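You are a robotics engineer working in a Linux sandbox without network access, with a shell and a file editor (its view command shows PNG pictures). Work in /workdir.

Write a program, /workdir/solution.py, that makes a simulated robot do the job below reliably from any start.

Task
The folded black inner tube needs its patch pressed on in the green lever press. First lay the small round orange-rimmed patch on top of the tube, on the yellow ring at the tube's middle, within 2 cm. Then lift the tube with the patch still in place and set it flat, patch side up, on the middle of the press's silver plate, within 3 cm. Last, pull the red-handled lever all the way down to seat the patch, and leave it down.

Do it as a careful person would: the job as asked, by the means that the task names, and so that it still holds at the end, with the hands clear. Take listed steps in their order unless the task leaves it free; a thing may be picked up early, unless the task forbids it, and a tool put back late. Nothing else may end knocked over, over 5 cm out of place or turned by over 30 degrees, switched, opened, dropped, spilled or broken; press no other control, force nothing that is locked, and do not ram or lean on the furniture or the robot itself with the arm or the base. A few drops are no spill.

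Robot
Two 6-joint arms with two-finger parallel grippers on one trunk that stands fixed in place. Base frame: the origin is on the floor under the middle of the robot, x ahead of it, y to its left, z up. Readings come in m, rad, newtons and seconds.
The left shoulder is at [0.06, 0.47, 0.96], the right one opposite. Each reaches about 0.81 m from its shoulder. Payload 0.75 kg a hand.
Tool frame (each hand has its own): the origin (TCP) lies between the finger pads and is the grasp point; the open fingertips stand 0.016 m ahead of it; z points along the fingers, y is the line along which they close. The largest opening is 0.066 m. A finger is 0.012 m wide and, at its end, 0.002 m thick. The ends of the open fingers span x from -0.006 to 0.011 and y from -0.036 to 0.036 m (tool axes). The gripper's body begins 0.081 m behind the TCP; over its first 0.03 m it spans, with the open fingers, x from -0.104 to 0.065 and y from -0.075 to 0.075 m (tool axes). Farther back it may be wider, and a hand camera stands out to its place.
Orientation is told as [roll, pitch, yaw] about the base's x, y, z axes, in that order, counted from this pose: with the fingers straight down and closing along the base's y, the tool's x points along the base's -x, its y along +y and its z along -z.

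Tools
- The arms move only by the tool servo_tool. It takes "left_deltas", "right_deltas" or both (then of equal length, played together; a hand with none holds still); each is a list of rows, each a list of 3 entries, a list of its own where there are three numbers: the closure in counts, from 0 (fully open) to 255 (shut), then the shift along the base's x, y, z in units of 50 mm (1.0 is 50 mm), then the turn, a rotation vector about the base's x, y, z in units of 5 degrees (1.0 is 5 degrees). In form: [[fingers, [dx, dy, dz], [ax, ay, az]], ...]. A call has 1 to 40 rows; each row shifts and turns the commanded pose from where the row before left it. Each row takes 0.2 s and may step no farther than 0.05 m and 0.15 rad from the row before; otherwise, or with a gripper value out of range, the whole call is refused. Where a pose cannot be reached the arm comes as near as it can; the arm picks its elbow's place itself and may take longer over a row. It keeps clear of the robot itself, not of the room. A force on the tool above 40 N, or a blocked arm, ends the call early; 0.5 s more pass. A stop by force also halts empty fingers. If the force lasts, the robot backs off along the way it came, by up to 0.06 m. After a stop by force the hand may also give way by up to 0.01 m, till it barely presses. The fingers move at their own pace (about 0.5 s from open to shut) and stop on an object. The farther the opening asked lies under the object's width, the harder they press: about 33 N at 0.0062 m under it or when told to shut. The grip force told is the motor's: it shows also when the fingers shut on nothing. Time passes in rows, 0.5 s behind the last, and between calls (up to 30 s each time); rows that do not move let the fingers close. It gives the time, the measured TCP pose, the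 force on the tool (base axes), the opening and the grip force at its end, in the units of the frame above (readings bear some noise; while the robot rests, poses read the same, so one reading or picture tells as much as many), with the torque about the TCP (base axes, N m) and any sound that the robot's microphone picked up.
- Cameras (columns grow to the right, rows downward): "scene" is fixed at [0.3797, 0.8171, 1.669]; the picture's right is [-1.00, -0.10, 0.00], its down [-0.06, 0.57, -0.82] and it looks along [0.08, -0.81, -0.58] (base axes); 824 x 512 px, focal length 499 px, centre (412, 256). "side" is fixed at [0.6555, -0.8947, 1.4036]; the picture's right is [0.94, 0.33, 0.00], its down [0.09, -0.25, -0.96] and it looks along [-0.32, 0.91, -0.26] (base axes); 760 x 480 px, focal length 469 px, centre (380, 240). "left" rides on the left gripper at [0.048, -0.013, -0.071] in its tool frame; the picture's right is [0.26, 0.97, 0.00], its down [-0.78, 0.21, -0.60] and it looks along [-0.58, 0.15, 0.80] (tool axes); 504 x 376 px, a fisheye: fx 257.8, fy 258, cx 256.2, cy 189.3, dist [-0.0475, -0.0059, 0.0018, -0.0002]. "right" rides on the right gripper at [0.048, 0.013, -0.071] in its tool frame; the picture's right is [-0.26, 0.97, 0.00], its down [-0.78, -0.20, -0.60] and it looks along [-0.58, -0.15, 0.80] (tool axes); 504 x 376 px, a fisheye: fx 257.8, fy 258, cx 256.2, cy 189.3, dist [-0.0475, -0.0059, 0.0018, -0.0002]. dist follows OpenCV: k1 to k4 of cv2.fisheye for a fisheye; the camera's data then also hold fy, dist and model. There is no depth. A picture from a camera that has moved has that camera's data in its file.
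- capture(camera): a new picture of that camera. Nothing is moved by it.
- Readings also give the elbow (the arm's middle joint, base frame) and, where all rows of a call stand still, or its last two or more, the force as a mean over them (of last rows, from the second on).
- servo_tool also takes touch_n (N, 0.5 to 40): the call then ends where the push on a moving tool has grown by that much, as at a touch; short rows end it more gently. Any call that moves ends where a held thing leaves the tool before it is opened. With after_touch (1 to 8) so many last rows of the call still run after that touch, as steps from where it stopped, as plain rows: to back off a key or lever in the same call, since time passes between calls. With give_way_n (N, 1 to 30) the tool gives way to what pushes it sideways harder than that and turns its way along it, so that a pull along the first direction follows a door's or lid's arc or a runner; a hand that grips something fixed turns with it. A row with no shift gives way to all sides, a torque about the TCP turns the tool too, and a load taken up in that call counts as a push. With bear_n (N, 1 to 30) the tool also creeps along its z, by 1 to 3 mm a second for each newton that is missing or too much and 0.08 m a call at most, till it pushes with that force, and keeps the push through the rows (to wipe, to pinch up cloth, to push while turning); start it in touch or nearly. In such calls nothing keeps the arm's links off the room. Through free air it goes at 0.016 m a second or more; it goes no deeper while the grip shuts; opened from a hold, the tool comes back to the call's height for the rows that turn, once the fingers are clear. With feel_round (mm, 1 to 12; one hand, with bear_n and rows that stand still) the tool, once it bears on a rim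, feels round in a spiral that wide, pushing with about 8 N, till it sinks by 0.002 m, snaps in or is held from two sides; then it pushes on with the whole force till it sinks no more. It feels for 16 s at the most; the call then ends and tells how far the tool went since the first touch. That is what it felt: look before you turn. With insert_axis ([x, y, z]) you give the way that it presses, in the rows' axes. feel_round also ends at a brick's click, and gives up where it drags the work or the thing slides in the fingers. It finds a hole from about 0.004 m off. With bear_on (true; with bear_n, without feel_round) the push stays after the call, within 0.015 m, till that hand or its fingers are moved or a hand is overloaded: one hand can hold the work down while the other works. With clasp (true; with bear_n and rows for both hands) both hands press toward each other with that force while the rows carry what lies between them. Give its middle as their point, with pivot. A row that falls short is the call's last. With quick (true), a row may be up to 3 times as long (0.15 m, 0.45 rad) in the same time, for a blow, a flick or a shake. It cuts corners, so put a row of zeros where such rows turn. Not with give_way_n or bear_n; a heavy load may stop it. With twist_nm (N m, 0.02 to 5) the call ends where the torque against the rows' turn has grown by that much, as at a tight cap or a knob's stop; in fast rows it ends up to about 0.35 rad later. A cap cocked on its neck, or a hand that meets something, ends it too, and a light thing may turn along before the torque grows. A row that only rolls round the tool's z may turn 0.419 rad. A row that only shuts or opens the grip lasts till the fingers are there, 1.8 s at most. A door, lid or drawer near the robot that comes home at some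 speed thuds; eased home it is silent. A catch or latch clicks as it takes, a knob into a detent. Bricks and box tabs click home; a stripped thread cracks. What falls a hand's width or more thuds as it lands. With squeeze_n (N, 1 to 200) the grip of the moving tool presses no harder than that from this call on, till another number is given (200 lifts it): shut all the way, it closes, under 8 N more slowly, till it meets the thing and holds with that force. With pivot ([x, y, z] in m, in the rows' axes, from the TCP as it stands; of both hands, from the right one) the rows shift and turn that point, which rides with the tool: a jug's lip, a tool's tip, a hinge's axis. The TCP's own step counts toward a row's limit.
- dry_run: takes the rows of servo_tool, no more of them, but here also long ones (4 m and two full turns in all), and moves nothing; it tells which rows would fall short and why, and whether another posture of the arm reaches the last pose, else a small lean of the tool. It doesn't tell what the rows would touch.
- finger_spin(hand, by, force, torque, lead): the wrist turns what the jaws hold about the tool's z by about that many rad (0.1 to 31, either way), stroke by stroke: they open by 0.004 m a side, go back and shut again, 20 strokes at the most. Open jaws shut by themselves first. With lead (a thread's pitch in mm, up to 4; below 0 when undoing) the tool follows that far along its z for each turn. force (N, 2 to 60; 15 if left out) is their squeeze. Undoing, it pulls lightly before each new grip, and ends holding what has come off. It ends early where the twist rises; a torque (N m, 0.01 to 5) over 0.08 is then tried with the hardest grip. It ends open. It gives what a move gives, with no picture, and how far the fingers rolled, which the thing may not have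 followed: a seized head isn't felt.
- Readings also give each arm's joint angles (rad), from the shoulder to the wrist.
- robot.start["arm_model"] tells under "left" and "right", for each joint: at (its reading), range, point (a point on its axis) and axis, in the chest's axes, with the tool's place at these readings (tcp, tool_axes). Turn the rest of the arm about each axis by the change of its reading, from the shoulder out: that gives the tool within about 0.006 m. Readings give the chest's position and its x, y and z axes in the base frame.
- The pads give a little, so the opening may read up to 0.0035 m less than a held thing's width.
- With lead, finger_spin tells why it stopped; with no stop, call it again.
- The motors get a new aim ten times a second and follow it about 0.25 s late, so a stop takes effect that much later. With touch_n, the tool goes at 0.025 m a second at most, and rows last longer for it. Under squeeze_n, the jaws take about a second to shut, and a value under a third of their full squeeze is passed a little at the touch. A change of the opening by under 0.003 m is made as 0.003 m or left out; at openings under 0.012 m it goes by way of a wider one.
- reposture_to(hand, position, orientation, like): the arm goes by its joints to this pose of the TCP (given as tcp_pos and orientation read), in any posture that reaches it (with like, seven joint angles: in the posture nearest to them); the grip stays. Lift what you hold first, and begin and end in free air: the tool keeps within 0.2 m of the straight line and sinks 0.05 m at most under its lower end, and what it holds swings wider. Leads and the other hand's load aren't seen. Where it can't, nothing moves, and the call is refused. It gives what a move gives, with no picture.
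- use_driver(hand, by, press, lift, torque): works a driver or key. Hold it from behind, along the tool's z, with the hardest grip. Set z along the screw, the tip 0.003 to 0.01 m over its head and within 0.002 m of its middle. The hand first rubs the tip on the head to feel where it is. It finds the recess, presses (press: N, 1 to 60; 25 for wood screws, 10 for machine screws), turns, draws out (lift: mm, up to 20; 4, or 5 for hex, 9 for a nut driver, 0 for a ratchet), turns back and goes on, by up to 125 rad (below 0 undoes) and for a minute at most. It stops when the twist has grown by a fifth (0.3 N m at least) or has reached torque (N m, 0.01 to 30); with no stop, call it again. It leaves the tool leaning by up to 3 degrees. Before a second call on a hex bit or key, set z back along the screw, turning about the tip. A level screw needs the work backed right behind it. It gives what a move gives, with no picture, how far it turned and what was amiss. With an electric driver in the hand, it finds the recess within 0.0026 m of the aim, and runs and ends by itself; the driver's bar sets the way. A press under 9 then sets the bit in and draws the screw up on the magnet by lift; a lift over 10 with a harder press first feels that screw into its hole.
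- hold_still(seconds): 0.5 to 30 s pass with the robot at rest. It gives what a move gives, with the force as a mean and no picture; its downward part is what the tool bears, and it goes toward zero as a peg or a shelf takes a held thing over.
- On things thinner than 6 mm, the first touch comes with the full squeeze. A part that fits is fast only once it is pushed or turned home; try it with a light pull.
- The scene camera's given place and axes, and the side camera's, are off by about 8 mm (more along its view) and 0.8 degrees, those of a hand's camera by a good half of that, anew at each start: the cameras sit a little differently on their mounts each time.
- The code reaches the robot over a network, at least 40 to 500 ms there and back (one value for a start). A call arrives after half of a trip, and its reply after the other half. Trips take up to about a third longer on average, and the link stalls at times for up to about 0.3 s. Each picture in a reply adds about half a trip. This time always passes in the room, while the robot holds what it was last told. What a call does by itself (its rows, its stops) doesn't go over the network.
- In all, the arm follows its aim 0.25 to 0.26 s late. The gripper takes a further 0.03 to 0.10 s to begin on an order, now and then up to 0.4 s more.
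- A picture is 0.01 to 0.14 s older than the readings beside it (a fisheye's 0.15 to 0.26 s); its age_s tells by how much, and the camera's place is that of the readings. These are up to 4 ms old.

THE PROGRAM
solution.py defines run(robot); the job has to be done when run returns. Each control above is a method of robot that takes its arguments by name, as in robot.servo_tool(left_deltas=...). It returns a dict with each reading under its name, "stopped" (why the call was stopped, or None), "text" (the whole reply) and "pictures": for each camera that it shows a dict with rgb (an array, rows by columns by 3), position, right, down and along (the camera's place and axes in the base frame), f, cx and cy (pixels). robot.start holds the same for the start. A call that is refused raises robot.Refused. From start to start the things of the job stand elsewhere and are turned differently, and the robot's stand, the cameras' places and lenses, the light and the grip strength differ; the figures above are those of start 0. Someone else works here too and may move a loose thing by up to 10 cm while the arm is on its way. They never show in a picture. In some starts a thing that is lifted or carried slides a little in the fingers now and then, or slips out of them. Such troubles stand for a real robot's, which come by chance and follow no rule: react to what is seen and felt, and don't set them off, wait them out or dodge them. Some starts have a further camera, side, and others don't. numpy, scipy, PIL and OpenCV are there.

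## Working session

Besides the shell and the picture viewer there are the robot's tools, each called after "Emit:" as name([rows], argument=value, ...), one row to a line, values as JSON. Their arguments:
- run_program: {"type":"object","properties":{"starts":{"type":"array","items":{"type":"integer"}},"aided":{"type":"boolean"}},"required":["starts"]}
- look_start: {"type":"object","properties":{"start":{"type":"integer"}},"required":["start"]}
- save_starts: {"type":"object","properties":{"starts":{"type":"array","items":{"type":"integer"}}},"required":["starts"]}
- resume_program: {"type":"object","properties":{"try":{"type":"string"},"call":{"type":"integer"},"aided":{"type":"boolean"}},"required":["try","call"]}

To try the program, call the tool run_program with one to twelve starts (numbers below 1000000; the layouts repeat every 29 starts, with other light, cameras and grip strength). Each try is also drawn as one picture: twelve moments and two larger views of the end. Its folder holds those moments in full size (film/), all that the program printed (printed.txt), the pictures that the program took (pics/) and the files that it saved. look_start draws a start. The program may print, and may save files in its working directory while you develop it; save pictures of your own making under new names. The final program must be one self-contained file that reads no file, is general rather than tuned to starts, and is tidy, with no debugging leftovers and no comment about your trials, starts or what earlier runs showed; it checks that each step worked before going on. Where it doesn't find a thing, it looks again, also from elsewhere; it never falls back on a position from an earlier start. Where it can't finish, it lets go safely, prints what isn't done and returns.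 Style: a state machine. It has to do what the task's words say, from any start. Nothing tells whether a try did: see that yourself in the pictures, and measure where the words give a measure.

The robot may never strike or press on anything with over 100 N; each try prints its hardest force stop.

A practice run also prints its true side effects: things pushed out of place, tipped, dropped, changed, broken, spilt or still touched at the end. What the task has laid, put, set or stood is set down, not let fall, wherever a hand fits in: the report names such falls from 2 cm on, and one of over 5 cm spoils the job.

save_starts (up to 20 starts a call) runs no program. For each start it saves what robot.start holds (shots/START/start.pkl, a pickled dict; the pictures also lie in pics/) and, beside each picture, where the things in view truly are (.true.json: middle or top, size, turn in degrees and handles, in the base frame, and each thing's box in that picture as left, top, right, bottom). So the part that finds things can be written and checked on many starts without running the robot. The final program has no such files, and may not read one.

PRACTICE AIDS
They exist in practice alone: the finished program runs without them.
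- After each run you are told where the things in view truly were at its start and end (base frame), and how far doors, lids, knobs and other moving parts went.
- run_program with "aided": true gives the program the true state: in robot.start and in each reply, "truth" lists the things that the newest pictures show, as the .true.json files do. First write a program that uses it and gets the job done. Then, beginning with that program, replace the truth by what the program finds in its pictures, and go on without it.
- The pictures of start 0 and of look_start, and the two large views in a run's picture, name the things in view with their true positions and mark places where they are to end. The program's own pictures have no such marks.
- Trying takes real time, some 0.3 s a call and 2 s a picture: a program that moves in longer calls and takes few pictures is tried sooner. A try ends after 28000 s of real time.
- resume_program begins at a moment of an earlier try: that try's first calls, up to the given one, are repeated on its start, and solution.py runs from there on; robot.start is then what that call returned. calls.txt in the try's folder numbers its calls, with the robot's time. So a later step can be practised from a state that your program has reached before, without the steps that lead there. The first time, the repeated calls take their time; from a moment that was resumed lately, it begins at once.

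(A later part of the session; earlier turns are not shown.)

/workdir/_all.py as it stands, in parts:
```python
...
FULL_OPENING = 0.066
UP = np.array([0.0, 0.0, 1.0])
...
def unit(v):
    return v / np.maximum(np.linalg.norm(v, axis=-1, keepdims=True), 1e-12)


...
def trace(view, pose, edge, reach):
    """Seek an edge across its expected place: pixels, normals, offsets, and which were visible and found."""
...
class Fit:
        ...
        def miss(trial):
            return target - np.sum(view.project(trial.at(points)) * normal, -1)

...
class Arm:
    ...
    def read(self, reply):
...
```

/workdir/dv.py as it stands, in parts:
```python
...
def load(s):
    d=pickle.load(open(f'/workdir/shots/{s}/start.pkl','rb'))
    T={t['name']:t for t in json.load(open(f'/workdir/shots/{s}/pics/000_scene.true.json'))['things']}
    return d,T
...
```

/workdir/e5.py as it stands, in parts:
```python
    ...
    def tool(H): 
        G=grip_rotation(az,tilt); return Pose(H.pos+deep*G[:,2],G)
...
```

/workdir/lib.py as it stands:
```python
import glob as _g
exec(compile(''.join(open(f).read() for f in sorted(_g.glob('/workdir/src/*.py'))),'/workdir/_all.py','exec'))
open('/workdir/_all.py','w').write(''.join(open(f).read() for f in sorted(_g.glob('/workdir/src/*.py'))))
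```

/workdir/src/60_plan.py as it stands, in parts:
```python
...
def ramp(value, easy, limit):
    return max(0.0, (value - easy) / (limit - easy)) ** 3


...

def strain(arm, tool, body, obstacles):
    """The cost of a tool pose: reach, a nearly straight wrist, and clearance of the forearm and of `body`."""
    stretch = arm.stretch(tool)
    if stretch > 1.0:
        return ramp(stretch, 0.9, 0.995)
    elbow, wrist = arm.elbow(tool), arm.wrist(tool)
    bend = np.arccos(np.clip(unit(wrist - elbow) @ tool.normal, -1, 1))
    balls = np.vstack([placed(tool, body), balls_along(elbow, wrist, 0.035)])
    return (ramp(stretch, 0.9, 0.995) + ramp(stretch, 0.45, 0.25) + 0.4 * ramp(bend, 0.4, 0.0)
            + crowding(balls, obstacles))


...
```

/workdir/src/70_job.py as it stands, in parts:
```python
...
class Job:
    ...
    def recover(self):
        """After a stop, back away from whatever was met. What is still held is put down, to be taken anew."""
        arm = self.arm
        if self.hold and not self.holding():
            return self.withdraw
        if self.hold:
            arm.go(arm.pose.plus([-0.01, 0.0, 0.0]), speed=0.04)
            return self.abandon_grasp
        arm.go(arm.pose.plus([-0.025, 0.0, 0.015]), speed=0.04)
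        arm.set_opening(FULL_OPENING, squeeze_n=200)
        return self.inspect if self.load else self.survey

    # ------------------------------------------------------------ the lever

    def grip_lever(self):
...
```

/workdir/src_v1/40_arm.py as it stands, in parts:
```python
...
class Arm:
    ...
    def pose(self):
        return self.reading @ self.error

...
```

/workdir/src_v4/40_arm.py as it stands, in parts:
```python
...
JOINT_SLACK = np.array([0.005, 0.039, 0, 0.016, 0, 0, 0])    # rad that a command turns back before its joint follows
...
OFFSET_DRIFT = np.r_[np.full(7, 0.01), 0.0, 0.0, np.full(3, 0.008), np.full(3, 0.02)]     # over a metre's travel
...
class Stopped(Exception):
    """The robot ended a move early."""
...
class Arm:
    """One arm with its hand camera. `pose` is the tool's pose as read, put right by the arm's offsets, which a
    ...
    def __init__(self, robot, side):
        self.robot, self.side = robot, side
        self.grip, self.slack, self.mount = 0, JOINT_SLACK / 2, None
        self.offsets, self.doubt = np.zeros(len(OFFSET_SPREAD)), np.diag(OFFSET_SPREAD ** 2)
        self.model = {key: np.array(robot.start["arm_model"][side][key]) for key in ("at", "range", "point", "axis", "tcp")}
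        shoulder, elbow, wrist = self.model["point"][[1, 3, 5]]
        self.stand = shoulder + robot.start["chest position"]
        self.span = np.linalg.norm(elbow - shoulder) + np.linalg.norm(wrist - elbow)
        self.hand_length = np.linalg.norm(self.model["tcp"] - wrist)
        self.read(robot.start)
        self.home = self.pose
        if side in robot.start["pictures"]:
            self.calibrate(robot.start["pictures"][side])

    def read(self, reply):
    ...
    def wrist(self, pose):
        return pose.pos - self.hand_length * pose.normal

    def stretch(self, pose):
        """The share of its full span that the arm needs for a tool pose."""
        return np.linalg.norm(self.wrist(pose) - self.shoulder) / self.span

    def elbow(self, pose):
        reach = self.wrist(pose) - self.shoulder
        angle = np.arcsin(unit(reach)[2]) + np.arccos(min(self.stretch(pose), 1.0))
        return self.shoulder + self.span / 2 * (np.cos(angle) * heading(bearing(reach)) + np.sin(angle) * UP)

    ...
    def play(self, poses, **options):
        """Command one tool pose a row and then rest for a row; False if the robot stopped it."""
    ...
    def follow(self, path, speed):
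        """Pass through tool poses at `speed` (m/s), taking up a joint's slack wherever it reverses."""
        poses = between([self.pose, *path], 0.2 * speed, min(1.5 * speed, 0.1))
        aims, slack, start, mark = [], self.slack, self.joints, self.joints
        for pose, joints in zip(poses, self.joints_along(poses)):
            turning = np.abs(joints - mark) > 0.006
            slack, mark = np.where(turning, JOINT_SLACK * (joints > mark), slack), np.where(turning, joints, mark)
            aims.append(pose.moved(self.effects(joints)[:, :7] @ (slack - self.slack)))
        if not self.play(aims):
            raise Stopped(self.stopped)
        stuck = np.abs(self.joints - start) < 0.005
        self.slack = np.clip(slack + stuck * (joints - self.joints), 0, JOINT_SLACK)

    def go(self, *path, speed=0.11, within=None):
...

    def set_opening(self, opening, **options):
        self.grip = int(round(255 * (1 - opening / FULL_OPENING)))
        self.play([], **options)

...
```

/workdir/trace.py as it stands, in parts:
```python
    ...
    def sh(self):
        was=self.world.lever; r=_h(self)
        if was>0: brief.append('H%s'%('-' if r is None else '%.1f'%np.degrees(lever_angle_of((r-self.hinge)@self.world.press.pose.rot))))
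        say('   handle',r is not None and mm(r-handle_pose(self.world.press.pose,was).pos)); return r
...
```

```bash
cd /workdir && grep -n "PICK tube" runs/021_start52/trace.txt | head -1; awk '/PICK tube/{f=1} f' runs/021_start52/trace.txt | head -44 | cut -c1-170; echo; awk '/PICK tube/{f=1} f' runs/021_start50/trace.txt | head -90 | cut -c1-170
```

```text
38: 39  58.7 PICK tube left tilt 55 az -10 cost 0.72 
 39  58.7 PICK tube left tilt 55 az -10 cost 0.72 
 42  64.8    saw tube err [1.5, -2.1] cam [-0.0, 0.0, -1.0] tip [-31.1, 1.7, 35.4] roll 0.2
 44  66.6    saw tube err [1.7, -1.7] cam [0.0, 0.0, -0.0] tip [-18.4, 0.7, 19.6] roll 0.5
 46  68.2    saw tube err [1.7, -1.9] cam [-0.0, 0.0, -0.0] tip [-9.6, -0.1, 7.1] roll -0.4
 48  69.7    saw tube err [1.2, -1.7] cam [-0.0, -0.0, 0.0] tip [-2.6, -1.3, 0.9] roll -0.3
 48  69.7 LIFT 
 53  74.2    watch swing 0.8 held-goal [74.9, -230.9, 16.7] z 0.917 tilt 0.3 w 6.5 err [-0.1, -0.8] true 0.916 0
 53  74.2 CARRY tube left tilt 55 az -10 cost 0.72 
 55  77.2    watch swing 0.8 held-goal [3.9, -213.7, 22.1] z 0.922 tilt 0.5 w 6.5 err [-0.1, -0.1] true 0.922 1
 57  80.1    watch swing 0.3 held-goal [-68.2, -204.6, 23.3] z 0.923 tilt 0.0 w 6.5 err [-0.1, 0.3] true 0.924 0
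 59  83.0    watch swing 0.8 held-goal [-109.2, -157.2, 23.3] z 0.923 tilt 0.7 w 6.5 err [1.2, -0.1] true 0.923 1
 61  85.8    watch swing 0.8 held-goal [-130.9, -90.7, 22.4] z 0.922 tilt 0.6 w 6.5 err [0.7, 0.5] true 0.922 0
 63  88.7    watch swing 1.4 held-goal [-136.5, -33.8, 16.6] z 0.917 tilt 0.6 w 6.5 err [1.4, 0.4] true 0.916 0
 65  91.0    watch swing 1.4 held-goal [-87.3, -20.5, 15.8] z 0.916 tilt 0.5 w 6.5 err [1.7, 0.5] true 0.913 1
 67  91.8    watch swing 0.8 held-goal [-86.0, -20.7, 16.1] z 0.916 tilt 0.5 w 6.5 err [2.0, 1.2] true 0.914 1
 67  91.8 SET_DOWN 
 67  91.8 CARRY tube left tilt 55 az -10 cost 0.93 
 69  92.8    watch swing 0.8 held-goal [-85.8, -20.8, 16.3] z 0.916 tilt 0.5 w 6.5 err [1.2, 1.1] true 0.914 1
 71  93.7    watch swing 1.4 held-goal [-85.6, -20.9, 16.5] z 0.917 tilt 0.5 w 6.5 err [1.4, 1.0] true 0.914 1
 73  94.6    watch swing 0.8 held-goal [-85.2, -21.1, 16.7] z 0.917 tilt 0.5 w 6.5 err [1.8, 0.8] true 0.914 1
 73  94.6 SET_DOWN 
 73  94.6 CARRY tube left tilt 55 az -31 cost 0.31 
 75  95.5    watch swing 0.8 held-goal [-85.1, -21.1, 16.8] z 0.917 tilt 0.5 w 6.5 err [1.9, 0.8] true 0.914 1
 77  96.4    watch swing 1.4 held-goal [-84.9, -21.3, 16.9] z 0.917 tilt 0.5 w 6.5 err [1.1, 0.7] true 0.914 1
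 79  97.2    watch swing 0.8 held-goal [-84.8, -21.3, 17.0] z 0.917 tilt 0.5 w 6.5 err [1.2, 0.7] true 0.915 1
 79  97.2 SET_DOWN 
 79  97.2 CARRY tube left tilt 55 az -31 cost 0.32 
 81  98.2    watch swing 0.8 held-goal [-84.5, -21.3, 17.1] z 0.917 tilt 0.5 w 6.5 err [1.5, 0.6] true 0.915 1
 83  99.1    watch swing 1.4 held-goal [-84.4, -21.3, 17.0] z 0.917 tilt 0.5 w 6.5 err [1.6, 0.7] true 0.915 1
 85  99.9    watch swing 1.4 held-goal [-84.3, -21.3, 17.1] z 0.917 tilt 0.5 w 6.5 err [1.7, 0.7] true 0.915 1
 85  99.9 SET_DOWN 
 85  99.9 CARRY tube left tilt 55 az -31 cost 0.32 
 87 100.9    watch swing 1.4 held-goal [-84.2, -21.3, 17.1] z 0.917 tilt 0.5 w 6.5 err [1.8, 0.7] true 0.915 1
 89 101.8    watch swing 1.4 held-goal [-84.1, -21.3, 17.1] z 0.917 tilt 0.5 w 6.5 err [1.9, 0.7] true 0.915 1
 91 102.7    watch swing 0.8 held-goal [-84.0, -21.4, 17.2] z 0.917 tilt 0.5 w 6.5 err [2.0, 0.6] true 0.915 1
 91 102.7 SET_DOWN 
 91 102.7 CARRY tube left tilt 55 az -31 cost 0.32 
 93 103.6    watch swing 1.4 held-goal [-84.0, -21.4, 17.2] z 0.917 tilt 0.5 w 6.5 err [1.0, 0.6] true 0.915 1
 95 104.5    watch swing 1.4 held-goal [-84.0, -21.4, 17.2] z 0.917 tilt 0.5 w 6.5 err [1.1, 0.6] true 0.915 1
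 97 105.4    watch swing 1.4 held-goal [-84.0, -21.4, 17.2] z 0.917 tilt 0.5 w 6.5 err [1.1, 0.6] true 0.915 1
 97 105.4 SET_DOWN 
 97 105.4 CARRY tube left tilt 55 az -31 cost 0.32 
 99 106.3    watch swing 1.4 held-goal [-84.0, -21.2, 17.3] z 0.917 tilt 0.5 w 6.5 err [1.1, 0.8] true 0.915 1
101 107.2    watch swing 1.4 held-goal [-84.0, -21.2, 17.3] z 0.917 tilt 0.5 w 6.5 err [1.0, 0.8] true 0.915 1

108 136.3 PICK tube left tilt 50 az -10 cost 0.83 
111 140.9    saw tube err [-9.2, -6.9] cam [1.0, -0.0, 0.0] tip [-27.9, 12.2, 40.0] roll -0.4
113 142.8    saw tube err [-6.8, -6.2] cam [0.0, 0.0, -2.0] tip [-19.8, -1.6, 5.4] roll 0.3
115 144.6    saw tube err [-6.7, -5.8] cam [0.0, -0.0, 0.0] tip [-15.7, -4.4, 18.3] roll 0.1
117 146.5    saw tube err [-6.8, -5.7] cam [0.0, 0.0, -0.0] tip [-10.3, 0.2, 14.7] roll -0.2
119 148.0    saw tube err [-7.6, -5.3] cam [-0.0, 0.0, 0.0] tip [-8.3, 0.1, 6.2] roll 0.1
121 149.7    saw tube err [-7.0, -5.7] cam [-0.0, 0.0, -0.0] tip [-3.5, -0.1, -1.1] roll 0.2
121 149.7 LIFT 
124 153.8   STOPPED stopped in row 6 (left hand): the held thing left the tool; the commanded pose is now the 
124 153.8 RECOVER 
124 153.8 WITHDRAW w 0.0
127 157.1 INSPECT 
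129 159.6    saw press  cam [-1.0, 1.0, -1.0]
129 159.6    saw tube err [3.3, 1.1] cam [-0.0, 0.0, 0.0]
129 159.6    saw patch err [2.9, 2.4] cam [1.0, -0.0, -1.0]
129 159.6 PICK tube left tilt 50 az -10 cost 1.09 
132 164.4    saw tube err [-6.2, -5.1] cam [1.0, -0.0, 2.0] tip [-30.0, 7.9, 42.7] roll -0.1
134 166.3    saw tube err [-5.9, -4.8] cam [0.0, 0.0, -1.0] tip [-17.8, 4.0, 2.7] roll 0.5
136 168.0    saw tube err [-5.8, -4.4] cam [0.0, -0.0, 0.0] tip [-13.6, 0.5, 15.9] roll 0.4
138 169.6    saw tube err [-5.5, -4.3] cam [0.0, -0.0, 0.0] tip [-11.6, -1.3, 10.9] roll -0.2
140 171.3    saw tube err [-5.9, -3.9] cam [-0.0, 0.0, -0.0] tip [-2.2, -0.7, -1.3] roll -0.2
140 171.3 LIFT 
145 176.1    watch swing 0.8 held-goal [-0.1, -200.6, 17.1] z 0.917 tilt 0.2 w 6.5 err [-5.8, -3.6] true 0.917 0
145 176.1 CARRY tube left tilt 50 az -10 cost 1.09 
147 179.3    watch swing 0.8 held-goal [-56.4, -180.7, 24.6] z 0.925 tilt 0.8 w 6.5 err [-2.1, -1.5] true 0.915 2
149 182.1    watch swing 0.8 held-goal [-58.4, -102.4, 20.8] z 0.921 tilt 1.6 w 6.5 err [1.2, 0.8] true 0.897 5
151 184.1    watch swing -3.5 held-goal [-52.1, -38.7, 24.1] z 0.924 tilt 1.4 w 6.5 err [3.7, 6.5] true 0.899 4
152 186.5   STOPPED stopped in row 7 (left hand): the force on the tool passed its limit at 40 N (the readings
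152 186.5 RECOVER 
153 187.7 ABANDON_GRASP 
153 187.7 PUT_DOWN 
155 190.9 WITHDRAW w 6.1
158 194.5 INSPECT 
160 198.8    saw press  cam [4.0, 3.0, 6.0]
160 198.8    saw tube err [2.1, -0.7] cam [-0.0, -1.0, -0.0]
160 198.8    saw patch err [1.6, 1.0] cam [0.0, -1.0, -1.0]
160 198.8 PICK tube left tilt 50 az 14 cost 0.45 
163 203.2    no tube 
163 203.2 ABANDON_GRASP 
163 203.2 PUT_DOWN 
163 203.2 WITHDRAW w 29.9
166 206.7 INSPECT 
168 209.2    saw press  cam [-2.0, -0.0, -0.0]
168 209.2    saw tube err [2.0, -0.6] cam [-0.0, -0.0, -0.0] tip [-46.9, -46.0, 109.8] roll -1.5
168 209.2    saw patch err [1.6, 0.7] cam [0.0, -0.0, -1.0]
168 209.2 PICK tube left tilt 50 az 14 cost 0.55 
171 214.3    no tube 
171 214.3 ABANDON_GRASP 
171 214.3 PUT_DOWN 
171 214.3 WITHDRAW w 29.9
174 217.8 INSPECT 
176 220.3    saw press  cam [-1.0, -0.0, 0.0]
176 220.3    saw tube err [1.7, -0.8] cam [-0.0, -0.0, -0.0] tip [-49.2, -48.9, 105.1] roll -1.7
176 220.3    saw patch err [1.2, 0.6] cam [0.0, -0.0, -1.0]
176 220.3 PICK tube left tilt 50 az 0 cost 0.57 
179 224.6    saw tube err [-0.1, -7.1] cam [-5.0, -2.0, -8.0] tip [-41.2, 7.3, 28.5] roll 1.3
181 226.5    saw tube err [-3.6, -6.8] cam [-1.0, -0.0, 1.0] tip [-13.8, -2.3, 21.5] roll 0.4
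183 228.2    saw tube err [-4.6, -7.3] cam [-0.0, -0.0, 1.0] tip [-6.5, -1.6, 11.6] roll -0.7
185 229.9    saw tube err [-5.0, -8.2] cam [-0.0, -0.0, -0.0] tip [-2.0, 2.0, -1.5] roll -0.3
185 229.9 LIFT 
189 233.1    watch swing 0.2 held-goal [-41.2, -46.5, 11.7] z 0.912 tilt 1.1 w 5.8 err [-4.3, -8.4] true 0.911 1
189 233.1 CARRY tube left tilt 50 az 0 cost 0.57 
191 235.3    watch swing 0.6 held-goal [-38.4, -19.9, 17.7] z 0.918 tilt 1.8 w 5.8 err [-1.5, -8.8] true 0.909 2
193 236.9    watch swing 0.2 held-goal [-1.1, 0.6, 16.1] z 0.916 tilt 0.3 w 5.8 err [-0.1, -7.4] true 0.905 3
193 236.9 SET_DOWN 
195 238.7    watch swing -0.2 held-goal [2.2, 2.6, 7.3] z 0.907 tilt 0.9 w 5.8 err [0.2, -7.4] true 0.9 1
197 240.1    watch swing 0.2 held-goal [2.7, 1.4, 6.2] z 0.906 tilt 1.1 w 6.1 err [0.7, -7.6] true 0.9 0
197 240.1 WITHDRAW w 6.1
201 245.3 INSPECT 
203 248.0    saw press  cam [1.0, -0.0, 5.0]
203 248.0    saw tube err [1.9, -0.2] cam [-1.0, 0.0, -1.0]
203 248.0    saw patch err [1.5, -0.8] cam [0.0, 0.0, -0.0]
203 248.0 GRIP_LEVER 
205 252.4    handle [-9.0, -20.1, 5.8]
207 254.4    handle [-6.4, -15.1, 1.6]
209 257.7 PULL_LEVER 
220 275.8 RELEASE_LEVER angle 38.0
222 280.1 CHECK_LEVER 
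223 280.1    handle [-16.1, -24.7, 6.2]
223 280.1 FINISH 
```

```bash
cd /workdir && python3 - <<'E'
from dbg import *
L=pickle.load(open('runs/021_start52/log.pkl','rb'))
for i in (60,62,64,66,68,70,72,74):
    n,k,r=L[i]; print(i,r.get('left_tcp_pos'),r.get('left_orientation'),r.get('left_force'),r.get('left_joint angles'),r['stopped'])
    print('    ',np.round(np.sum([x[1] for x in k['left_deltas']],0)*50,1),np.round(np.sum([x[2] for x in k['left_deltas']],0)*5,1),len(k['left_deltas']))
print(L[68][2]['text'][-900:]); print(L[0][2]['arm_model']['left']['range'])
L=pickle.load(open('runs/021_start50/log.pkl','rb'))
for i in (144,146,148,150,152,153,154,155):
    n,k,r=L[i]
    if n=='servo_tool': print(i,r.get('left_tcp_pos'),r.get('left_force'),r.get('left_joint angles'),r['stopped'])
E
```

```text
60 [0.3481, 0.179, 0.9527] [0.045, -0.972, -0.518] [5.9, -13.0, -5.6] [0.997, -0.086, 0.0, 2.379, -1.688, 0.436, 1.99] None
     [-12.8  67.1  -7.2] [ 0.9  0.9 -7. ] 11
62 [0.3507, 0.236, 0.9445] [0.052, -0.956, -0.634] [-9.8, 5.4, -1.9] [0.763, -0.216, 0.0, 2.545, -2.278, 0.208, 2.361] None
     [  6.1  54.4 -15.4] [ 1.9  1.  -5.7] 11
64 [0.4007, 0.2499, 0.9431] [0.087, -0.95, -0.669] [-15.0, -3.3, 0.3] [0.581, -0.115, 0.0, 2.442, -3.03, 0.136, 2.979] None
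     [70.2 18.3 -1.1] [ 0.8 -0.2 -0.4] 11
66 [0.402, 0.2496, 0.9434] [0.087, -0.95, -0.669] [-18.0, -5.5, -0.9] [0.579, -0.112, 0.0, 2.436, -3.03, 0.134, 2.979] None
     [90.7 20.9 -0.7] [-0.1  0.3 -1.2] 12
68 [0.4022, 0.2495, 0.9436] [0.087, -0.95, -0.669] [-16.0, -4.9, -0.1] [0.579, -0.112, 0.0, 2.436, -3.03, 0.134, 2.979] None
     [-4.8 11.9 -0.9] [  0.1   0.4 -12.6] 6
70 [0.4024, 0.2494, 0.9438] [0.087, -0.95, -0.669] [-15.5, -5.0, 0.2] [0.579, -0.112, 0.0, 2.435, -3.03, 0.134, 2.979] None
     [56.5 11.5  3.8] [ -0.2  -0.1 -14.4] 10
72 [0.4028, 0.2492, 0.944] [0.087, -0.95, -0.669] [-15.3, -6.5, -0.4] [0.579, -0.112, 0.0, 2.435, -3.03, 0.134, 2.979] None
     [107.6  14.6  -3. ] [  0.2   0.9 -16.1] 13
74 [0.4029, 0.2492, 0.9441] [0.087, -0.95, -0.669] [-14.5, -5.5, 0.7] [0.579, -0.112, 0.0, 2.433, -3.03, 0.134, 2.979] None
     [-5.5 12.3 -1.5] [  0.1   0.4 -12.6] 6
4022, 0.2495, 0.9436]
left_orientation: [0.087, -0.95, -0.669]
left_force: [-16.0, -4.9, -0.1]
left_torque: [-0.59, 0.02, 0.76]
left_gripper_width: 0.0065
left_gripper_force: 26.0
left_joint angles: [0.579, -0.112, 0.0, 2.436, -3.03, 0.134, 2.979]
left_elbow: [0.0809, 0.456, 1.2648]
left hand out of reach, approached as far as the arm can: row 1 (row 1: joint 4, 6 at its end (1 is at the shoulder); short by 0.015 m and 0.07 rad)
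right_tcp_pos: [0.3042, -0.4839, 1.1919]
right_orientation: [0.082, -0.014, -0.016]
right_force: [2.5, 0.1, 1.0]
right_torque: [0.02, -0.03, 0.0]
right_gripper_width: 0.066
right_gripper_force: 0.0
right_joint angles: [-0.124, -0.29, 0.0, 1.426, 0.091, 2.0, -0.072]
right_elbow: [0.031, -0.466, 1.2639]
left joints allow a turn about the tool's z of: [5.934, 0.0]
chest position: [-0.0, -0.0001, 0.9599]
chest axes: [[1.0, 0.0, 0.0], [0.0, 1.0, 0.0], [0.0, 0.0, 1.0]]
[[-3.05433, 3.05433], [-1.81514, 1.22173], [0.0, 0.0], [0.03491, 3.10669], [-3.05433, 3.05433], [-1.8326, 2.19911], [-3.05433, 3.05433]]
144 [0.6392, 0.1765, 0.9482] [22.3, -15.1, -4.7] [0.567, 0.609, 0.0, 1.297, -0.735, 0.499, 0.806] None
146 [0.5657, 0.1919, 0.9497] [17.4, -13.2, -6.7] [0.674, 0.438, 0.0, 1.573, -0.967, 0.641, 1.222] None
148 [0.5323, 0.2543, 0.9407] [3.9, -1.9, -9.3] [0.691, 0.417, 0.0, 1.616, -0.953, 0.979, 1.517] None
150 [0.518, 0.2926, 0.937] [-14.5, 10.4, -1.3] [0.665, 0.48, 0.0, 1.513, -0.852, 1.258, 1.737] None
152 [0.5627, 0.3156, 0.9318] [3.9, -5.1, 3.0] [0.565, 0.693, 0.0, 1.145, -0.775, 1.48, 1.731] stopped in row 7 (left hand): the force on the tool passed its limit at 40 N (the readings are from after the stop); the commanded pose is now the measured one
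153 [0.5546, 0.3167, 0.9319] [23.0, -13.8, -0.1] [0.574, 0.663, 0.0, 1.201, -0.78, 1.464, 1.763] None
154 [0.5548, 0.3168, 0.9312] [7.0, -9.6, 25.5] [0.581, 0.654, 0.0, 1.23, -0.808, 1.44, 1.787] None
155 [0.556, 0.3167, 0.9318] [12.5, -9.9, 4.5] [0.578, 0.66, 0.0, 1.216, -0.803, 1.447, 1.789] stopped in row 5 (left hand): the force on the tool passed its limit at 40 N (the readings are from after the stop); the commanded pose is now the measured one
```

View /workdir/runs/021_start52/film.png

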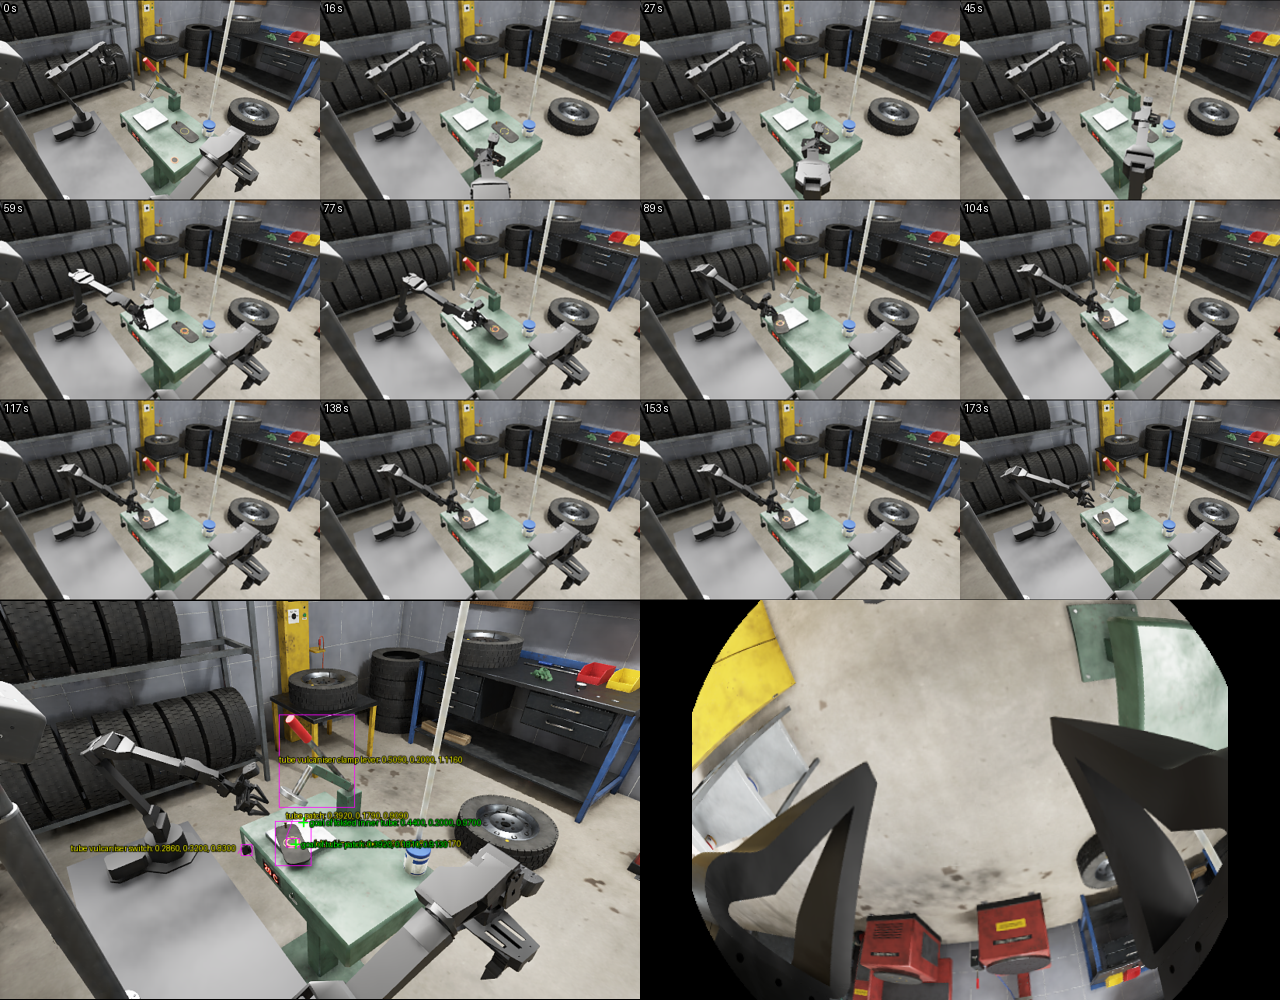

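```bash
cd /workdir && cat > t_wr.py <<'E'
from dbg import *
import glob,sys,re
for d in sorted(sum((glob.glob('runs/%s_start*'%p) for p in sys.argv[1:]),[])):
    L=pickle.load(open(d+'/log.pkl','rb')); tr=open(d+'/trace.txt').read().split('\n')
    g=([int(l.split()[0]) for l in tr if 'GRIP_LEVER' in l]+[9999])[0]; Q=[[],[]]; sh=[]
    for i,(n,k,r) in enumerate(L):
        if n=='servo_tool':
            h='left' if 'left_deltas' in k else 'right'; Q[i>g].append(r[h+'_joint angles'])
            m=re.search(r'out of reach.*?\(row \d+: (.*?)(?: \(1 is at the shoulder\))?; short by (.*?)\)',r['text'])
            if 'out of reach' in r['text']: sh.append((i,m.groups() if m else '?'))
    M=np.array(pickle.load(open(d+'/miss.pkl','rb')))
    f=lambda q:'q5 %.1f..%.1f q6 %.2f..%.1f'%(q[:,4].min(),q[:,4].max(),q[:,5].min(),q[:,5].max()) if len(q) else ''
    print(d[5:],f(np.array(Q[0])),'| lever',f(np.array(Q[1])),'miss %.0f'%(np.linalg.norm(M[:,2:],axis=1).max()*1e3),sh[:2] or '')
E
python3 t_wr.py 013 014 015 016 017 020 021 | cut -c1-210; python3 - <<'E'
from dbg import *
L=pickle.load(open('runs/021_start52/log.pkl','rb'))
for n,k,r in L[-6:]:
    if n=='servo_tool': print(r.get('left_tcp_pos'),r.get('left_orientation'),r.get('left_joint angles'),[l for l in r['text'].split('\n') if 'reach' in l])
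E
```

```text
[0.4042, 0.2489, 0.9426] [0.085, -0.946, -0.665] [0.578, -0.103, 0.0, 2.428, -3.03, 0.131, 2.979] ['left hand out of reach, approached as far as the arm can: row 1 (row 1: joint 4, 6 at its end (1 is at the shoulder); short by 0.011 m and 0.035 rad)']
[0.4012, 0.2507, 0.9284] [0.082, -0.939, -0.663] [0.578, -0.073, 0.0, 2.454, -3.061, 0.18, 3.012] []
[0.4018, 0.2505, 0.9294] [0.085, -0.946, -0.663] [0.578, -0.073, 0.0, 2.456, -3.061, 0.19, 3.012] []
[0.3698, 0.2729, 0.9664] [0.066, -0.972, -0.641] [0.572, -0.307, 0.0, 2.543, -2.993, 0.066, 2.953] []
[0.364, 0.2953, 0.9899] [0.054, -0.867, -0.604] [0.513, -0.417, 0.0, 2.471, -3.072, -0.222, 3.014] ['left hand out of reach, approached as far as the arm can: row 2 (row 2: joint 4, 6 at its end (1 is at the shoulder); short by 0.01 m and 0.052 rad)']Traceback (most recent call last):
  File "/workdir/t_wr.py", line 11, in <module>
    M=np.array(pickle.load(open(d+'/miss.pkl','rb')))
                           ~~~~^^^^^^^^^^^^^^^^^^^^
FileNotFoundError: [Errno 2] No such file or directory: 'runs/013_start1/miss.pkl'
```

```bash
cd /workdir && sed -i "s#^    M=np.array(pickle.load(open(d+'/miss.pkl','rb')))#    M=np.array(pickle.load(open(d+'/miss.pkl','rb'))) if glob.glob(d+'/miss.pkl') else np.zeros((1,5))#" t_wr.py && python3 t_wr.py 013 014 015 016 017 020 021 | cut -c1-200
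```

```text
013_start1 q5 -1.0..0.9 q6 0.36..2.0 | lever q5 -2.3..0.1 q6 0.54..2.0 miss 0 
013_start2 q5 -1.1..0.4 q6 0.29..1.9 | lever q5 -2.6..-0.0 q6 0.39..1.9 miss 0 
013_start3 q5 -1.1..0.0 q6 0.34..1.9 | lever q5 -2.0..-0.0 q6 0.91..1.9 miss 0 
013_start4 q5 -1.1..0.0 q6 0.36..1.9 | lever q5 -2.3..-0.1 q6 0.70..1.9 miss 0 
013_start5 q5 -1.1..0.0 q6 0.37..1.9 | lever q5 -2.4..-0.1 q6 0.58..1.9 miss 0 
013_start6 q5 -1.1..0.1 q6 0.29..2.0 | lever q5 -2.4..-0.0 q6 0.51..1.9 miss 0 
013_start7 q5 -1.1..0.1 q6 0.35..1.9 | lever q5 -2.2..0.0 q6 0.71..1.9 miss 0 
013_start8 q5 -1.1..1.1 q6 0.31..2.0 | lever q5 -2.4..0.0 q6 0.50..1.9 miss 0 
014_start10 q5 -1.3..0.0 q6 0.30..2.0 | lever q5 -2.4..-0.0 q6 0.59..2.0 miss 25 
014_start11 q5 -1.1..0.4 q6 0.32..2.0 | lever q5 -2.5..0.0 q6 0.43..1.9 miss 22 
014_start12 q5 -1.7..0.0 q6 0.28..2.0 | lever q5 -2.4..-0.1 q6 0.56..1.9 miss 25 
014_start13 q5 -1.3..0.0 q6 0.34..2.0 | lever q5 -2.6..-0.0 q6 0.46..1.9 miss 26 
014_start14 q5 -1.3..0.1 q6 0.59..1.9 | lever q5 -2.0..0.0 q6 0.92..1.9 miss 13 
014_start15 q5 -1.1..0.1 q6 0.29..1.9 | lever q5 -2.2..0.0 q6 0.70..1.9 miss 19 
014_start16 q5 -1.2..0.1 q6 0.57..1.9 | lever q5 -2.0..0.0 q6 0.90..1.9 miss 16 
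014_start17 q5 -1.1..0.1 q6 0.27..2.0 | lever q5 -2.2..0.0 q6 0.69..1.9 miss 21 
014_start18 q5 -1.1..1.0 q6 0.20..2.0 | lever q5 -2.6..0.0 q6 0.34..1.9 miss 25 
014_start9 q5 -1.1..0.8 q6 0.33..2.0 | lever q5 -2.5..-0.0 q6 0.48..1.9 miss 29 
015_start19 q5 -1.2..1.0 q6 0.15..1.0 | lever q5 -2.6..-0.0 q6 0.34..1.9 miss 10 
015_start20 q5 -1.1..0.1 q6 0.33..1.9 | lever q5 -2.2..0.0 q6 0.67..1.9 miss 19 
015_start21 q5 -1.1..0.3 q6 0.39..1.9 | lever q5 -2.6..-0.1 q6 0.38..1.9 miss 25 
015_start22 q5 -1.2..0.6 q6 0.29..1.2 | lever q5 -2.5..-0.0 q6 0.46..1.9 miss 12 
015_start23 q5 -1.3..0.1 q6 0.32..2.0 | lever q5 -2.0..-0.1 q6 0.95..1.9 miss 27 
015_start24 q5 -1.1..0.1 q6 0.27..1.1 | lever q5 -2.6..0.0 q6 0.32..1.9 miss 8 
015_start25 q5 -1.0..0.8 q6 0.37..2.0 | lever q5 -2.4..0.0 q6 0.52..1.9 miss 25 
015_start26 q5 -1.1..0.1 q6 0.29..2.0 | lever q5 -2.2..0.0 q6 0.70..1.9 miss 18 
015_start27 q5 -1.1..0.0 q6 0.41..2.0 | lever q5 -2.2..-0.1 q6 0.72..1.9 miss 21 
015_start28 q5 -1.1..0.5 q6 0.30..2.0 | lever q5 -2.5..-0.0 q6 0.49..1.9 miss 26 
016_start30 q5 -0.8..1.2 q6 0.18..2.0 | lever q5 -2.4..0.1 q6 0.54..1.9 miss 25 
016_start31 q5 -1.2..0.9 q6 0.28..1.9 | lever q5 -2.6..-0.0 q6 0.38..1.9 miss 26 
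016_start32 q5 -1.5..0.9 q6 0.38..1.9 | lever q5 -2.0..-0.0 q6 0.91..1.9 miss 20 
016_start33 q5 -1.1..0.0 q6 0.33..1.9 | lever q5 -2.2..-0.0 q6 0.73..1.9 miss 26 
016_start34 q5 -1.2..0.9 q6 0.37..2.0 | lever q5 -2.5..-0.1 q6 0.53..1.9 miss 28 
016_start35 q5 -1.5..0.0 q6 0.28..2.0 | lever q5 -2.4..-0.0 q6 0.52..1.9 miss 28 
016_start36 q5 -1.3..1.3 q6 0.19..1.9 | lever q5 -2.2..0.0 q6 0.70..1.9 miss 17 
016_start37 q5 -1.1..1.0 q6 0.31..2.0 | lever q5 -2.4..0.0 q6 0.44..1.9 miss 24 
017_start38 q5 -1.1..0.8 q6 0.33..2.0 | lever  miss 25 
017_start39 q5 -1.3..0.0 q6 0.30..2.0 | lever  miss 29 
017_start40 q5 -1.1..1.3 q6 0.31..2.0 | lever q5 -2.5..0.0 q6 0.42..1.9 miss 20 
017_start41 q5 -0.5..0.5 q6 0.70..1.9 | lever  miss 26 
017_start42 q5 -0.1..0.0 q6 0.39..1.9 | lever  miss 27 
017_start43 q5 -1.3..0.0 q6 0.60..2.0 | lever  miss 15 
017_start44 q5 -1.0..0.1 q6 0.29..2.0 | lever  miss 23 
017_start45 q5 -1.2..0.1 q6 0.57..1.9 | lever q5 -2.0..0.0 q6 0.84..1.9 miss 20 
020_start38 q5 -1.2..1.2 q6 0.25..2.0 | lever q5 -2.5..-0.0 q6 0.48..1.9 miss 32 
020_start39 q5 -1.3..0.1 q6 0.29..2.0 | lever q5 -2.5..-0.0 q6 0.57..2.0 miss 31 
020_start42 q5 -1.3..0.0 q6 0.33..2.0 | lever q5 -2.6..-0.0 q6 0.49..2.0 miss 25 
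020_start43 q5 -1.3..0.0 q6 0.61..1.9 | lever q5 -2.1..0.0 q6 0.89..1.9 miss 27 [(169, ("the arm can't take that pose from this posture", '0.0 m and 0.07 rad'))]
020_start44 q5 -1.1..0.1 q6 0.30..1.9 | lever q5 -2.2..0.0 q6 0.68..1.9 miss 25 
020_start45 q5 -1.2..0.1 q6 0.58..1.9 | lever q5 -1.9..0.1 q6 0.87..1.9 miss 21 
021_start41 q5 -1.6..0.0 q6 0.28..2.0 | lever q5 -2.4..-0.1 q6 0.54..1.8 miss 32 
021_start46 q5 -1.3..0.1 q6 0.27..2.0 | lever q5 -2.2..0.0 q6 0.71..1.9 miss 22 
021_start47 q5 -1.2..0.5 q6 0.34..1.9 | lever q5 -2.5..0.0 q6 0.36..1.9 miss 24 
021_start48 q5 -1.4..1.0 q6 0.14..1.7 | lever q5 -2.5..-0.0 q6 0.41..1.9 miss 24 [(79, ("the arm can't take that pose from this posture", '0.0 m and 0.07 rad'))]
021_start49 q5 -1.1..0.1 q6 0.39..1.9 | lever q5 -2.2..0.0 q6 0.68..1.9 miss 20 
021_start50 q5 -1.3..0.9 q6 0.34..1.9 | lever q5 -2.4..-0.0 q6 0.46..1.9 miss 23 
021_start51 q5 -1.3..0.6 q6 0.29..1.1 | lever q5 -2.5..-0.0 q6 0.49..1.9 miss 12 
021_start52 q5 -3.1..0.1 q6 -0.22..2.0 | lever  miss 235 [(64, ('joint 4, 6 at its end', '0.006 m and 0.0 rad')), (66, ('joint 4, 6 at its end', '0.01 m and 0.0 rad'))]
021_start53 q5 -1.6..0.1 q6 0.27..1.5 | lever q5 -2.6..0.0 q6 0.30..1.9 miss 17 
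021_start54 q5 -0.3..1.2 q6 0.16..2.0 | lever q5 -2.3..0.0 q6 0.52..1.9 miss 26 
```

```bash
cd /workdir && python3 - <<'E'
def sub(f,a,b):
    s=open(f).read(); assert s.count(a)==1,(f,a,s.count(a)); open(f,'w').write(s.replace(a,b))
f='src/60_plan.py'
sub(f,'''def strain(arm, tool, body, obstacles):
    """The cost of a tool pose: reach, a nearly straight wrist, and clearance of the forearm and of `body`."""''','''def wrist_freedom(forearm, tool):
    """How far the hand is from pointing along the forearm or straight above it, where the wrist rolls to its end."""
    aside = unit(np.cross(UP, forearm))
    return np.hypot(tool.normal @ aside, min(tool.normal @ np.cross(unit(forearm), aside), 0.0))


def strain(arm, tool, body, obstacles):
    """The cost of a tool pose: reach, the wrist's posture, and clearance of the forearm and of `body`."""''')
sub(f,'''    bend = np.arccos(np.clip(unit(wrist - elbow) @ tool.normal, -1, 1))
''','')
sub(f,'''0.4 * ramp(bend, 0.4, 0.0)''','''ramp(wrist_freedom(wrist - elbow, tool), 0.4, 0.08)''')
f='src/40_arm.py'
sub(f,'''        self.home = self.pose
''','''        self.home = self.pose
        self.home_posture = {"position": robot.start[side + "_tcp_pos"], "orientation": robot.start[side + "_orientation"],
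                             "like": robot.start[side + "_joint angles"]}
''')
sub(f,'''        if not self.play(aims):
            raise Stopped(self.stopped)
''','''        if not self.play(aims):
            raise Stopped(self.stopped)
        if self.wound_up() and np.linalg.norm(path[-1].pos - self.pose.pos) > 0.03:
            raise Stopped("the wrist is at its end")
''')
sub(f,'''    def set_opening(self''','''    def wound_up(self):
        return abs(self.joints[4]) > self.model["range"][4, 1] - 0.1

    def unwind(self):
        """Go home by the joints, which frees a wrist that has rolled to its end."""
        self.read(self.robot.reposture_to(hand=self.side, **self.home_posture))
        self.doubt += np.diag(OFFSET_DRIFT ** 2)
        self.slack = JOINT_SLACK / 2

    def set_opening(self''')
f='src/70_job.py'
sub(f,'''        arm.set_opening(FULL_OPENING, squeeze_n=200)
        return self.inspect if self.load else self.survey
''','''        arm.set_opening(FULL_OPENING, squeeze_n=200)
        if arm.wound_up():
            arm.unwind()
        return self.inspect if self.load else self.survey
''')
E
python3 - <<'E'
from dbg import *
import glob
class R: pass
E=[]
for d in glob.glob('runs/02[01]_start*'):
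    L=pickle.load(open(d+'/log.pkl','rb')); r=R(); r.start=dict(L[0][2]); r.start['pictures']={}; A={h:Arm(r,h) for h in('left','right')}
    for n,k,x in L:
        if n=='servo_tool':
            a=A['left' if 'left_deltas' in k else 'right']; a.read(x); q=a.joints
            true=np.hypot(np.sin(q[5])*np.sin(q[4]),max(np.sin(q[5])*np.cos(q[4]),0)); E.append((true,wrist_freedom(a.wrist(a.pose)-a.elbow(a.pose),a.pose),a.stretch(a.pose)))
E=np.array(E); d=E[:,1]-E[:,0]; print(np.percentile(d[E[:,0]<.5],[0,1,25,50,75,99,100]).round(3)); print(type(L[0][2]['left_tcp_pos']),type(L[0][2]['left_joint angles']))
E
OMP_NUM_THREADS=1 timeout 400 python3 t_plan2.py | cut -c1-220; python3 t_plan.py | cut -c1-230
```

```text
[-0.004 -0.004  0.     0.003  0.004  0.011  0.019]
<class 'list'> <class 'list'>
patch 110 112 relays 15
tube 116 116 relays 24
17 patch [ 0.491 -0.007] [ 0.703 -0.075] worst 0.0 NONE
17 patch [ 0.491 -0.007] [ 0.667 -0.075] worst 0.0 NONE

21 tube [0.712 0.077] [ 0.628 -0.097] worst 2.3 r* c2.25 tilt 44 az 33>45 st 0.90>0.91 gap 169>209 | l  c1.82 tilt 55 az -73>-16 st 0.87>0.99 gap 86>82 | l  c0.67 tilt 55 az -10>43 st 0.92>0.77 gap 39>24
28 tube [0.673 0.028] [ 0.597 -0.125] worst 1.9 r* c1.95 tilt 38 az 32>42 st 0.86>0.90 gap 118>138 | l  c1.56 tilt 55 az -30>-20 st 0.87>0.98 gap 170>83 | l  c0.60 tilt 50 az -15>54 st 0.93>0.88 gap 37>17
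0 0.9s tub [ 0.16 -0.33] r  c0.08 tilt 44 az 28>44 st 0.87>0.90 gap 88>130 | l  c0.48 tilt 50 az -23>37 st 0.78>0.73 gap 76>20 OFF 66 n3 gap 12
1 1.3s tub [ 0.1  -0.35] r  c0.29 tilt 50 az 48>44 st 0.82>0.93 gap 39>78 | l  c0.51 tilt 50 az -19>37 st 0.78>0.73 gap 45>19 OFF 70 n3 gap 10
2 2.5s tub [ 0.11 -0.33] r* c0.69 tilt 30 az 37>40 st 0.88>0.90 gap 137>141 | l  c0.33 tilt 50 az -47>-6 st 0.93>0.84 gap 136>140 | l  c0.56 tilt 50 az -15>43 st 0.73>0.78 gap 72>17 OFF 74 n3 gap 9
3 2.0s tub [ 0.16 -0.33] r  c0.00 tilt 22 az 55>42 st 0.67>0.86 gap 183>34 | l  c0.51 tilt 50 az -33>24 st 0.79>0.58 gap 40>24 OFF 56 n3 gap 16
4 0.9s tub [ 0.18 -0.33] r  c0.08 tilt 44 az 37>47 st 0.90>0.81 gap 56>145 | l  c0.50 tilt 50 az -28>30 st 0.72>0.70 gap 54>22 OFF 61 n3 gap 14
5 1.1s tub [ 0.21 -0.32] r  c0.09 tilt 44 az 31>42 st 0.81>0.91 gap 218>162 | l  c0.48 tilt 50 az -22>37 st 0.81>0.73 gap 76>20 OFF 67 n3 gap 12
6 1.1s tub [ 0.21 -0.34] r  c0.04 tilt 38 az 35>47 st 0.76>0.90 gap 216>160 | l  c0.48 tilt 50 az -24>37 st 0.71>0.73 gap 92>21 OFF 65 n3 gap 13
7 1.4s tub [ 0.13 -0.33] r  c0.01 tilt 30 az 35>41 st 0.63>0.88 gap 173>70 | l  c0.48 tilt 50 az -29>30 st 0.82>0.70 gap 64>22 OFF 60 n3 gap 15
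8 1.6s tub [ 0.13 -0.35] r  c0.27 tilt 50 az 61>45 st 0.82>0.92 gap 123>164 | l  c0.50 tilt 50 az -20>39 st 0.76>0.80 gap 81>19 OFF 69 n3 gap 11
9 1.2s tub [ 0.11 -0.31] r  c0.49 tilt 50 az 44>43 st 0.84>0.95 gap 97>101 | l  c0.51 tilt 50 az -18>39 st 0.80>0.80 gap 63>18 OFF 71 n3 gap 10
10 1.6s tub [ 0.18 -0.33] r  c0.25 tilt 44 az 23>35 st 0.75>0.95 gap 203>72 | l  c0.59 tilt 50 az -37>22 st 0.94>0.67 gap 50>25 OFF 52 n3 gap 18
11 2.3s tub [ 0.16 -0.33] r* c0.47 tilt 44 az 35>48 st 0.91>0.85 gap 89>181 | l  c0.04 tilt 38 az -46>-36 st 0.85>0.89 gap 142>60 | l  c0.56 tilt 50 az -15>42 st 0.76>0.70 gap 47>17 OFF 74 n3 gap 9
12 1.2s tub [ 0.12 -0.37] r  c0.04 tilt 38 az 39>55 st 0.82>0.88 gap 69>157 | l  c0.50 tilt 50 az -26>40 st 0.58>0.64 gap 112>22 OFF 63 n3 gap 14
13 0.9s tub [ 0.15 -0.35] r  c0.08 tilt 44 az 37>51 st 0.87>0.90 gap 95>178 | l  c0.50 tilt 50 az -22>42 st 0.65>0.71 gap 112>21 OFF 67 n3 gap 12
14 1.0s tub [ 0.13 -0.31] r  c0.00 tilt 22 az 43>57 st 0.67>0.81 gap 103>100 | l  c0.48 tilt 50 az -23>39 st 0.62>0.65 gap 80>21 OFF 66 n3 gap 13
15 1.1s tub [ 0.21 -0.33] r  c0.04 tilt 38 az 29>45 st 0.89>0.83 gap 70>149 | l  c0.49 tilt 50 az -29>30 st 0.75>0.70 gap 62>22 OFF 60 n3 gap 15
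16 1.3s tub [ 0.2  -0.33] r  c0.00 tilt 22 az 38>54 st 0.74>0.70 gap 102>172 | l  c0.49 tilt 50 az -29>24 st 0.69>0.58 gap 133>22 OFF 60 n2 gap 15
17 1.1s tub [ 0.14 -0.35] r  c0.15 tilt 38 az 2>32 st 0.92>0.86 gap 23>127 | l  c0.51 tilt 50 az -27>30 st 0.72>0.70 gap 50>22 OFF 62 n3 gap 14
18 1.7s tub [ 0.11 -0.37] r* c0.54 tilt 38 az 33>42 st 0.91>0.89 gap 79>127 | l  c0.15 tilt 44 az -30>-48 st 0.93>0.86 gap 157>47 | l  c1.21 tilt 50 az -12>58 st 0.76>0.85 gap 44>16 OFF 77 n3 gap 7
19 1.1s tub [ 0.11 -0.39] l  c0.47 tilt 50 az -45>-4 st 0.95>0.85 gap 119>124 | l  c0.93 tilt 50 az -13>43 st 0.74>0.78 gap 54>16 OFF 76 n3 gap 7
20 1.2s tub [ 0.17 -0.33] r  c0.01 tilt 30 az 37>37 st 0.68>0.90 gap 187>71 | l  c0.48 tilt 50 az -28>30 st 0.90>0.70 gap 59>22 OFF 61 n3 gap 15
21 2.2s tub [ 0.19 -0.31] r* c0.54 tilt 44 az 33>44 st 0.90>0.89 gap 169>212 | l  c0.11 tilt 44 az -44>-47 st 0.89>0.92 gap 157>36 | l  c0.67 tilt 50 az -11>58 st 0.83>0.85 gap 33>16 OFF 78 n3 gap 7
22 1.5s tub [ 0.11 -0.27] l  c0.19 tilt 44 az -53>-53 st 0.94>0.79 gap 153>59 | l  c0.55 tilt 50 az -17>42 st 0.68>0.71 gap 64>18 OFF 72 n2 gap 10
23 2.2s tub [ 0.19 -0.33] r  c0.06 tilt 38 az 16>27 st 0.57>0.91 gap 216>32 | l  c0.72 tilt 55 az -10>39 st 0.83>0.64 gap 32>24 OFF 79 n3 gap 15
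24 1.3s tub [ 0.09 -0.37] l  c0.05 tilt 38 az -35>-38 st 0.91>0.84 gap 134>108 | l  c0.54 tilt 50 az -17>47 st 0.71>0.68 gap 101>18 OFF 72 n3 gap 9
25 1.5s tub [ 0.11 -0.36] r  c0.20 tilt 44 az 52>39 st 0.74>0.94 gap 120>37 | l  c0.49 tilt 50 az -22>37 st 0.88>0.73 gap 61>20 OFF 67 n3 gap 12
26 1.2s tub [ 0.14 -0.35] r  c0.01 tilt 30 az 29>45 st 0.77>0.87 gap 91>117 | l  c0.48 tilt 50 az -29>30 st 0.76>0.70 gap 68>23 OFF 60 n3 gap 15
27 1.3s tub [ 0.18 -0.38] r  c0.01 tilt 30 az 44>41 st 0.77>0.91 gap 193>125 | l  c0.48 tilt 50 az -27>30 st 0.83>0.70 gap 54>22 OFF 62 n3 gap 14
28 3.1s tub [ 0.12 -0.33] r* c0.84 tilt 38 az 17>27 st 0.87>0.91 gap 124>152 | l  c0.34 tilt 50 az -30>-53 st 0.89>0.93 gap 164>54 | l  c0.52 tilt 50 az -18>39 st 0.85>0.80 gap 55>18 OFF 71 n3 gap 10
```

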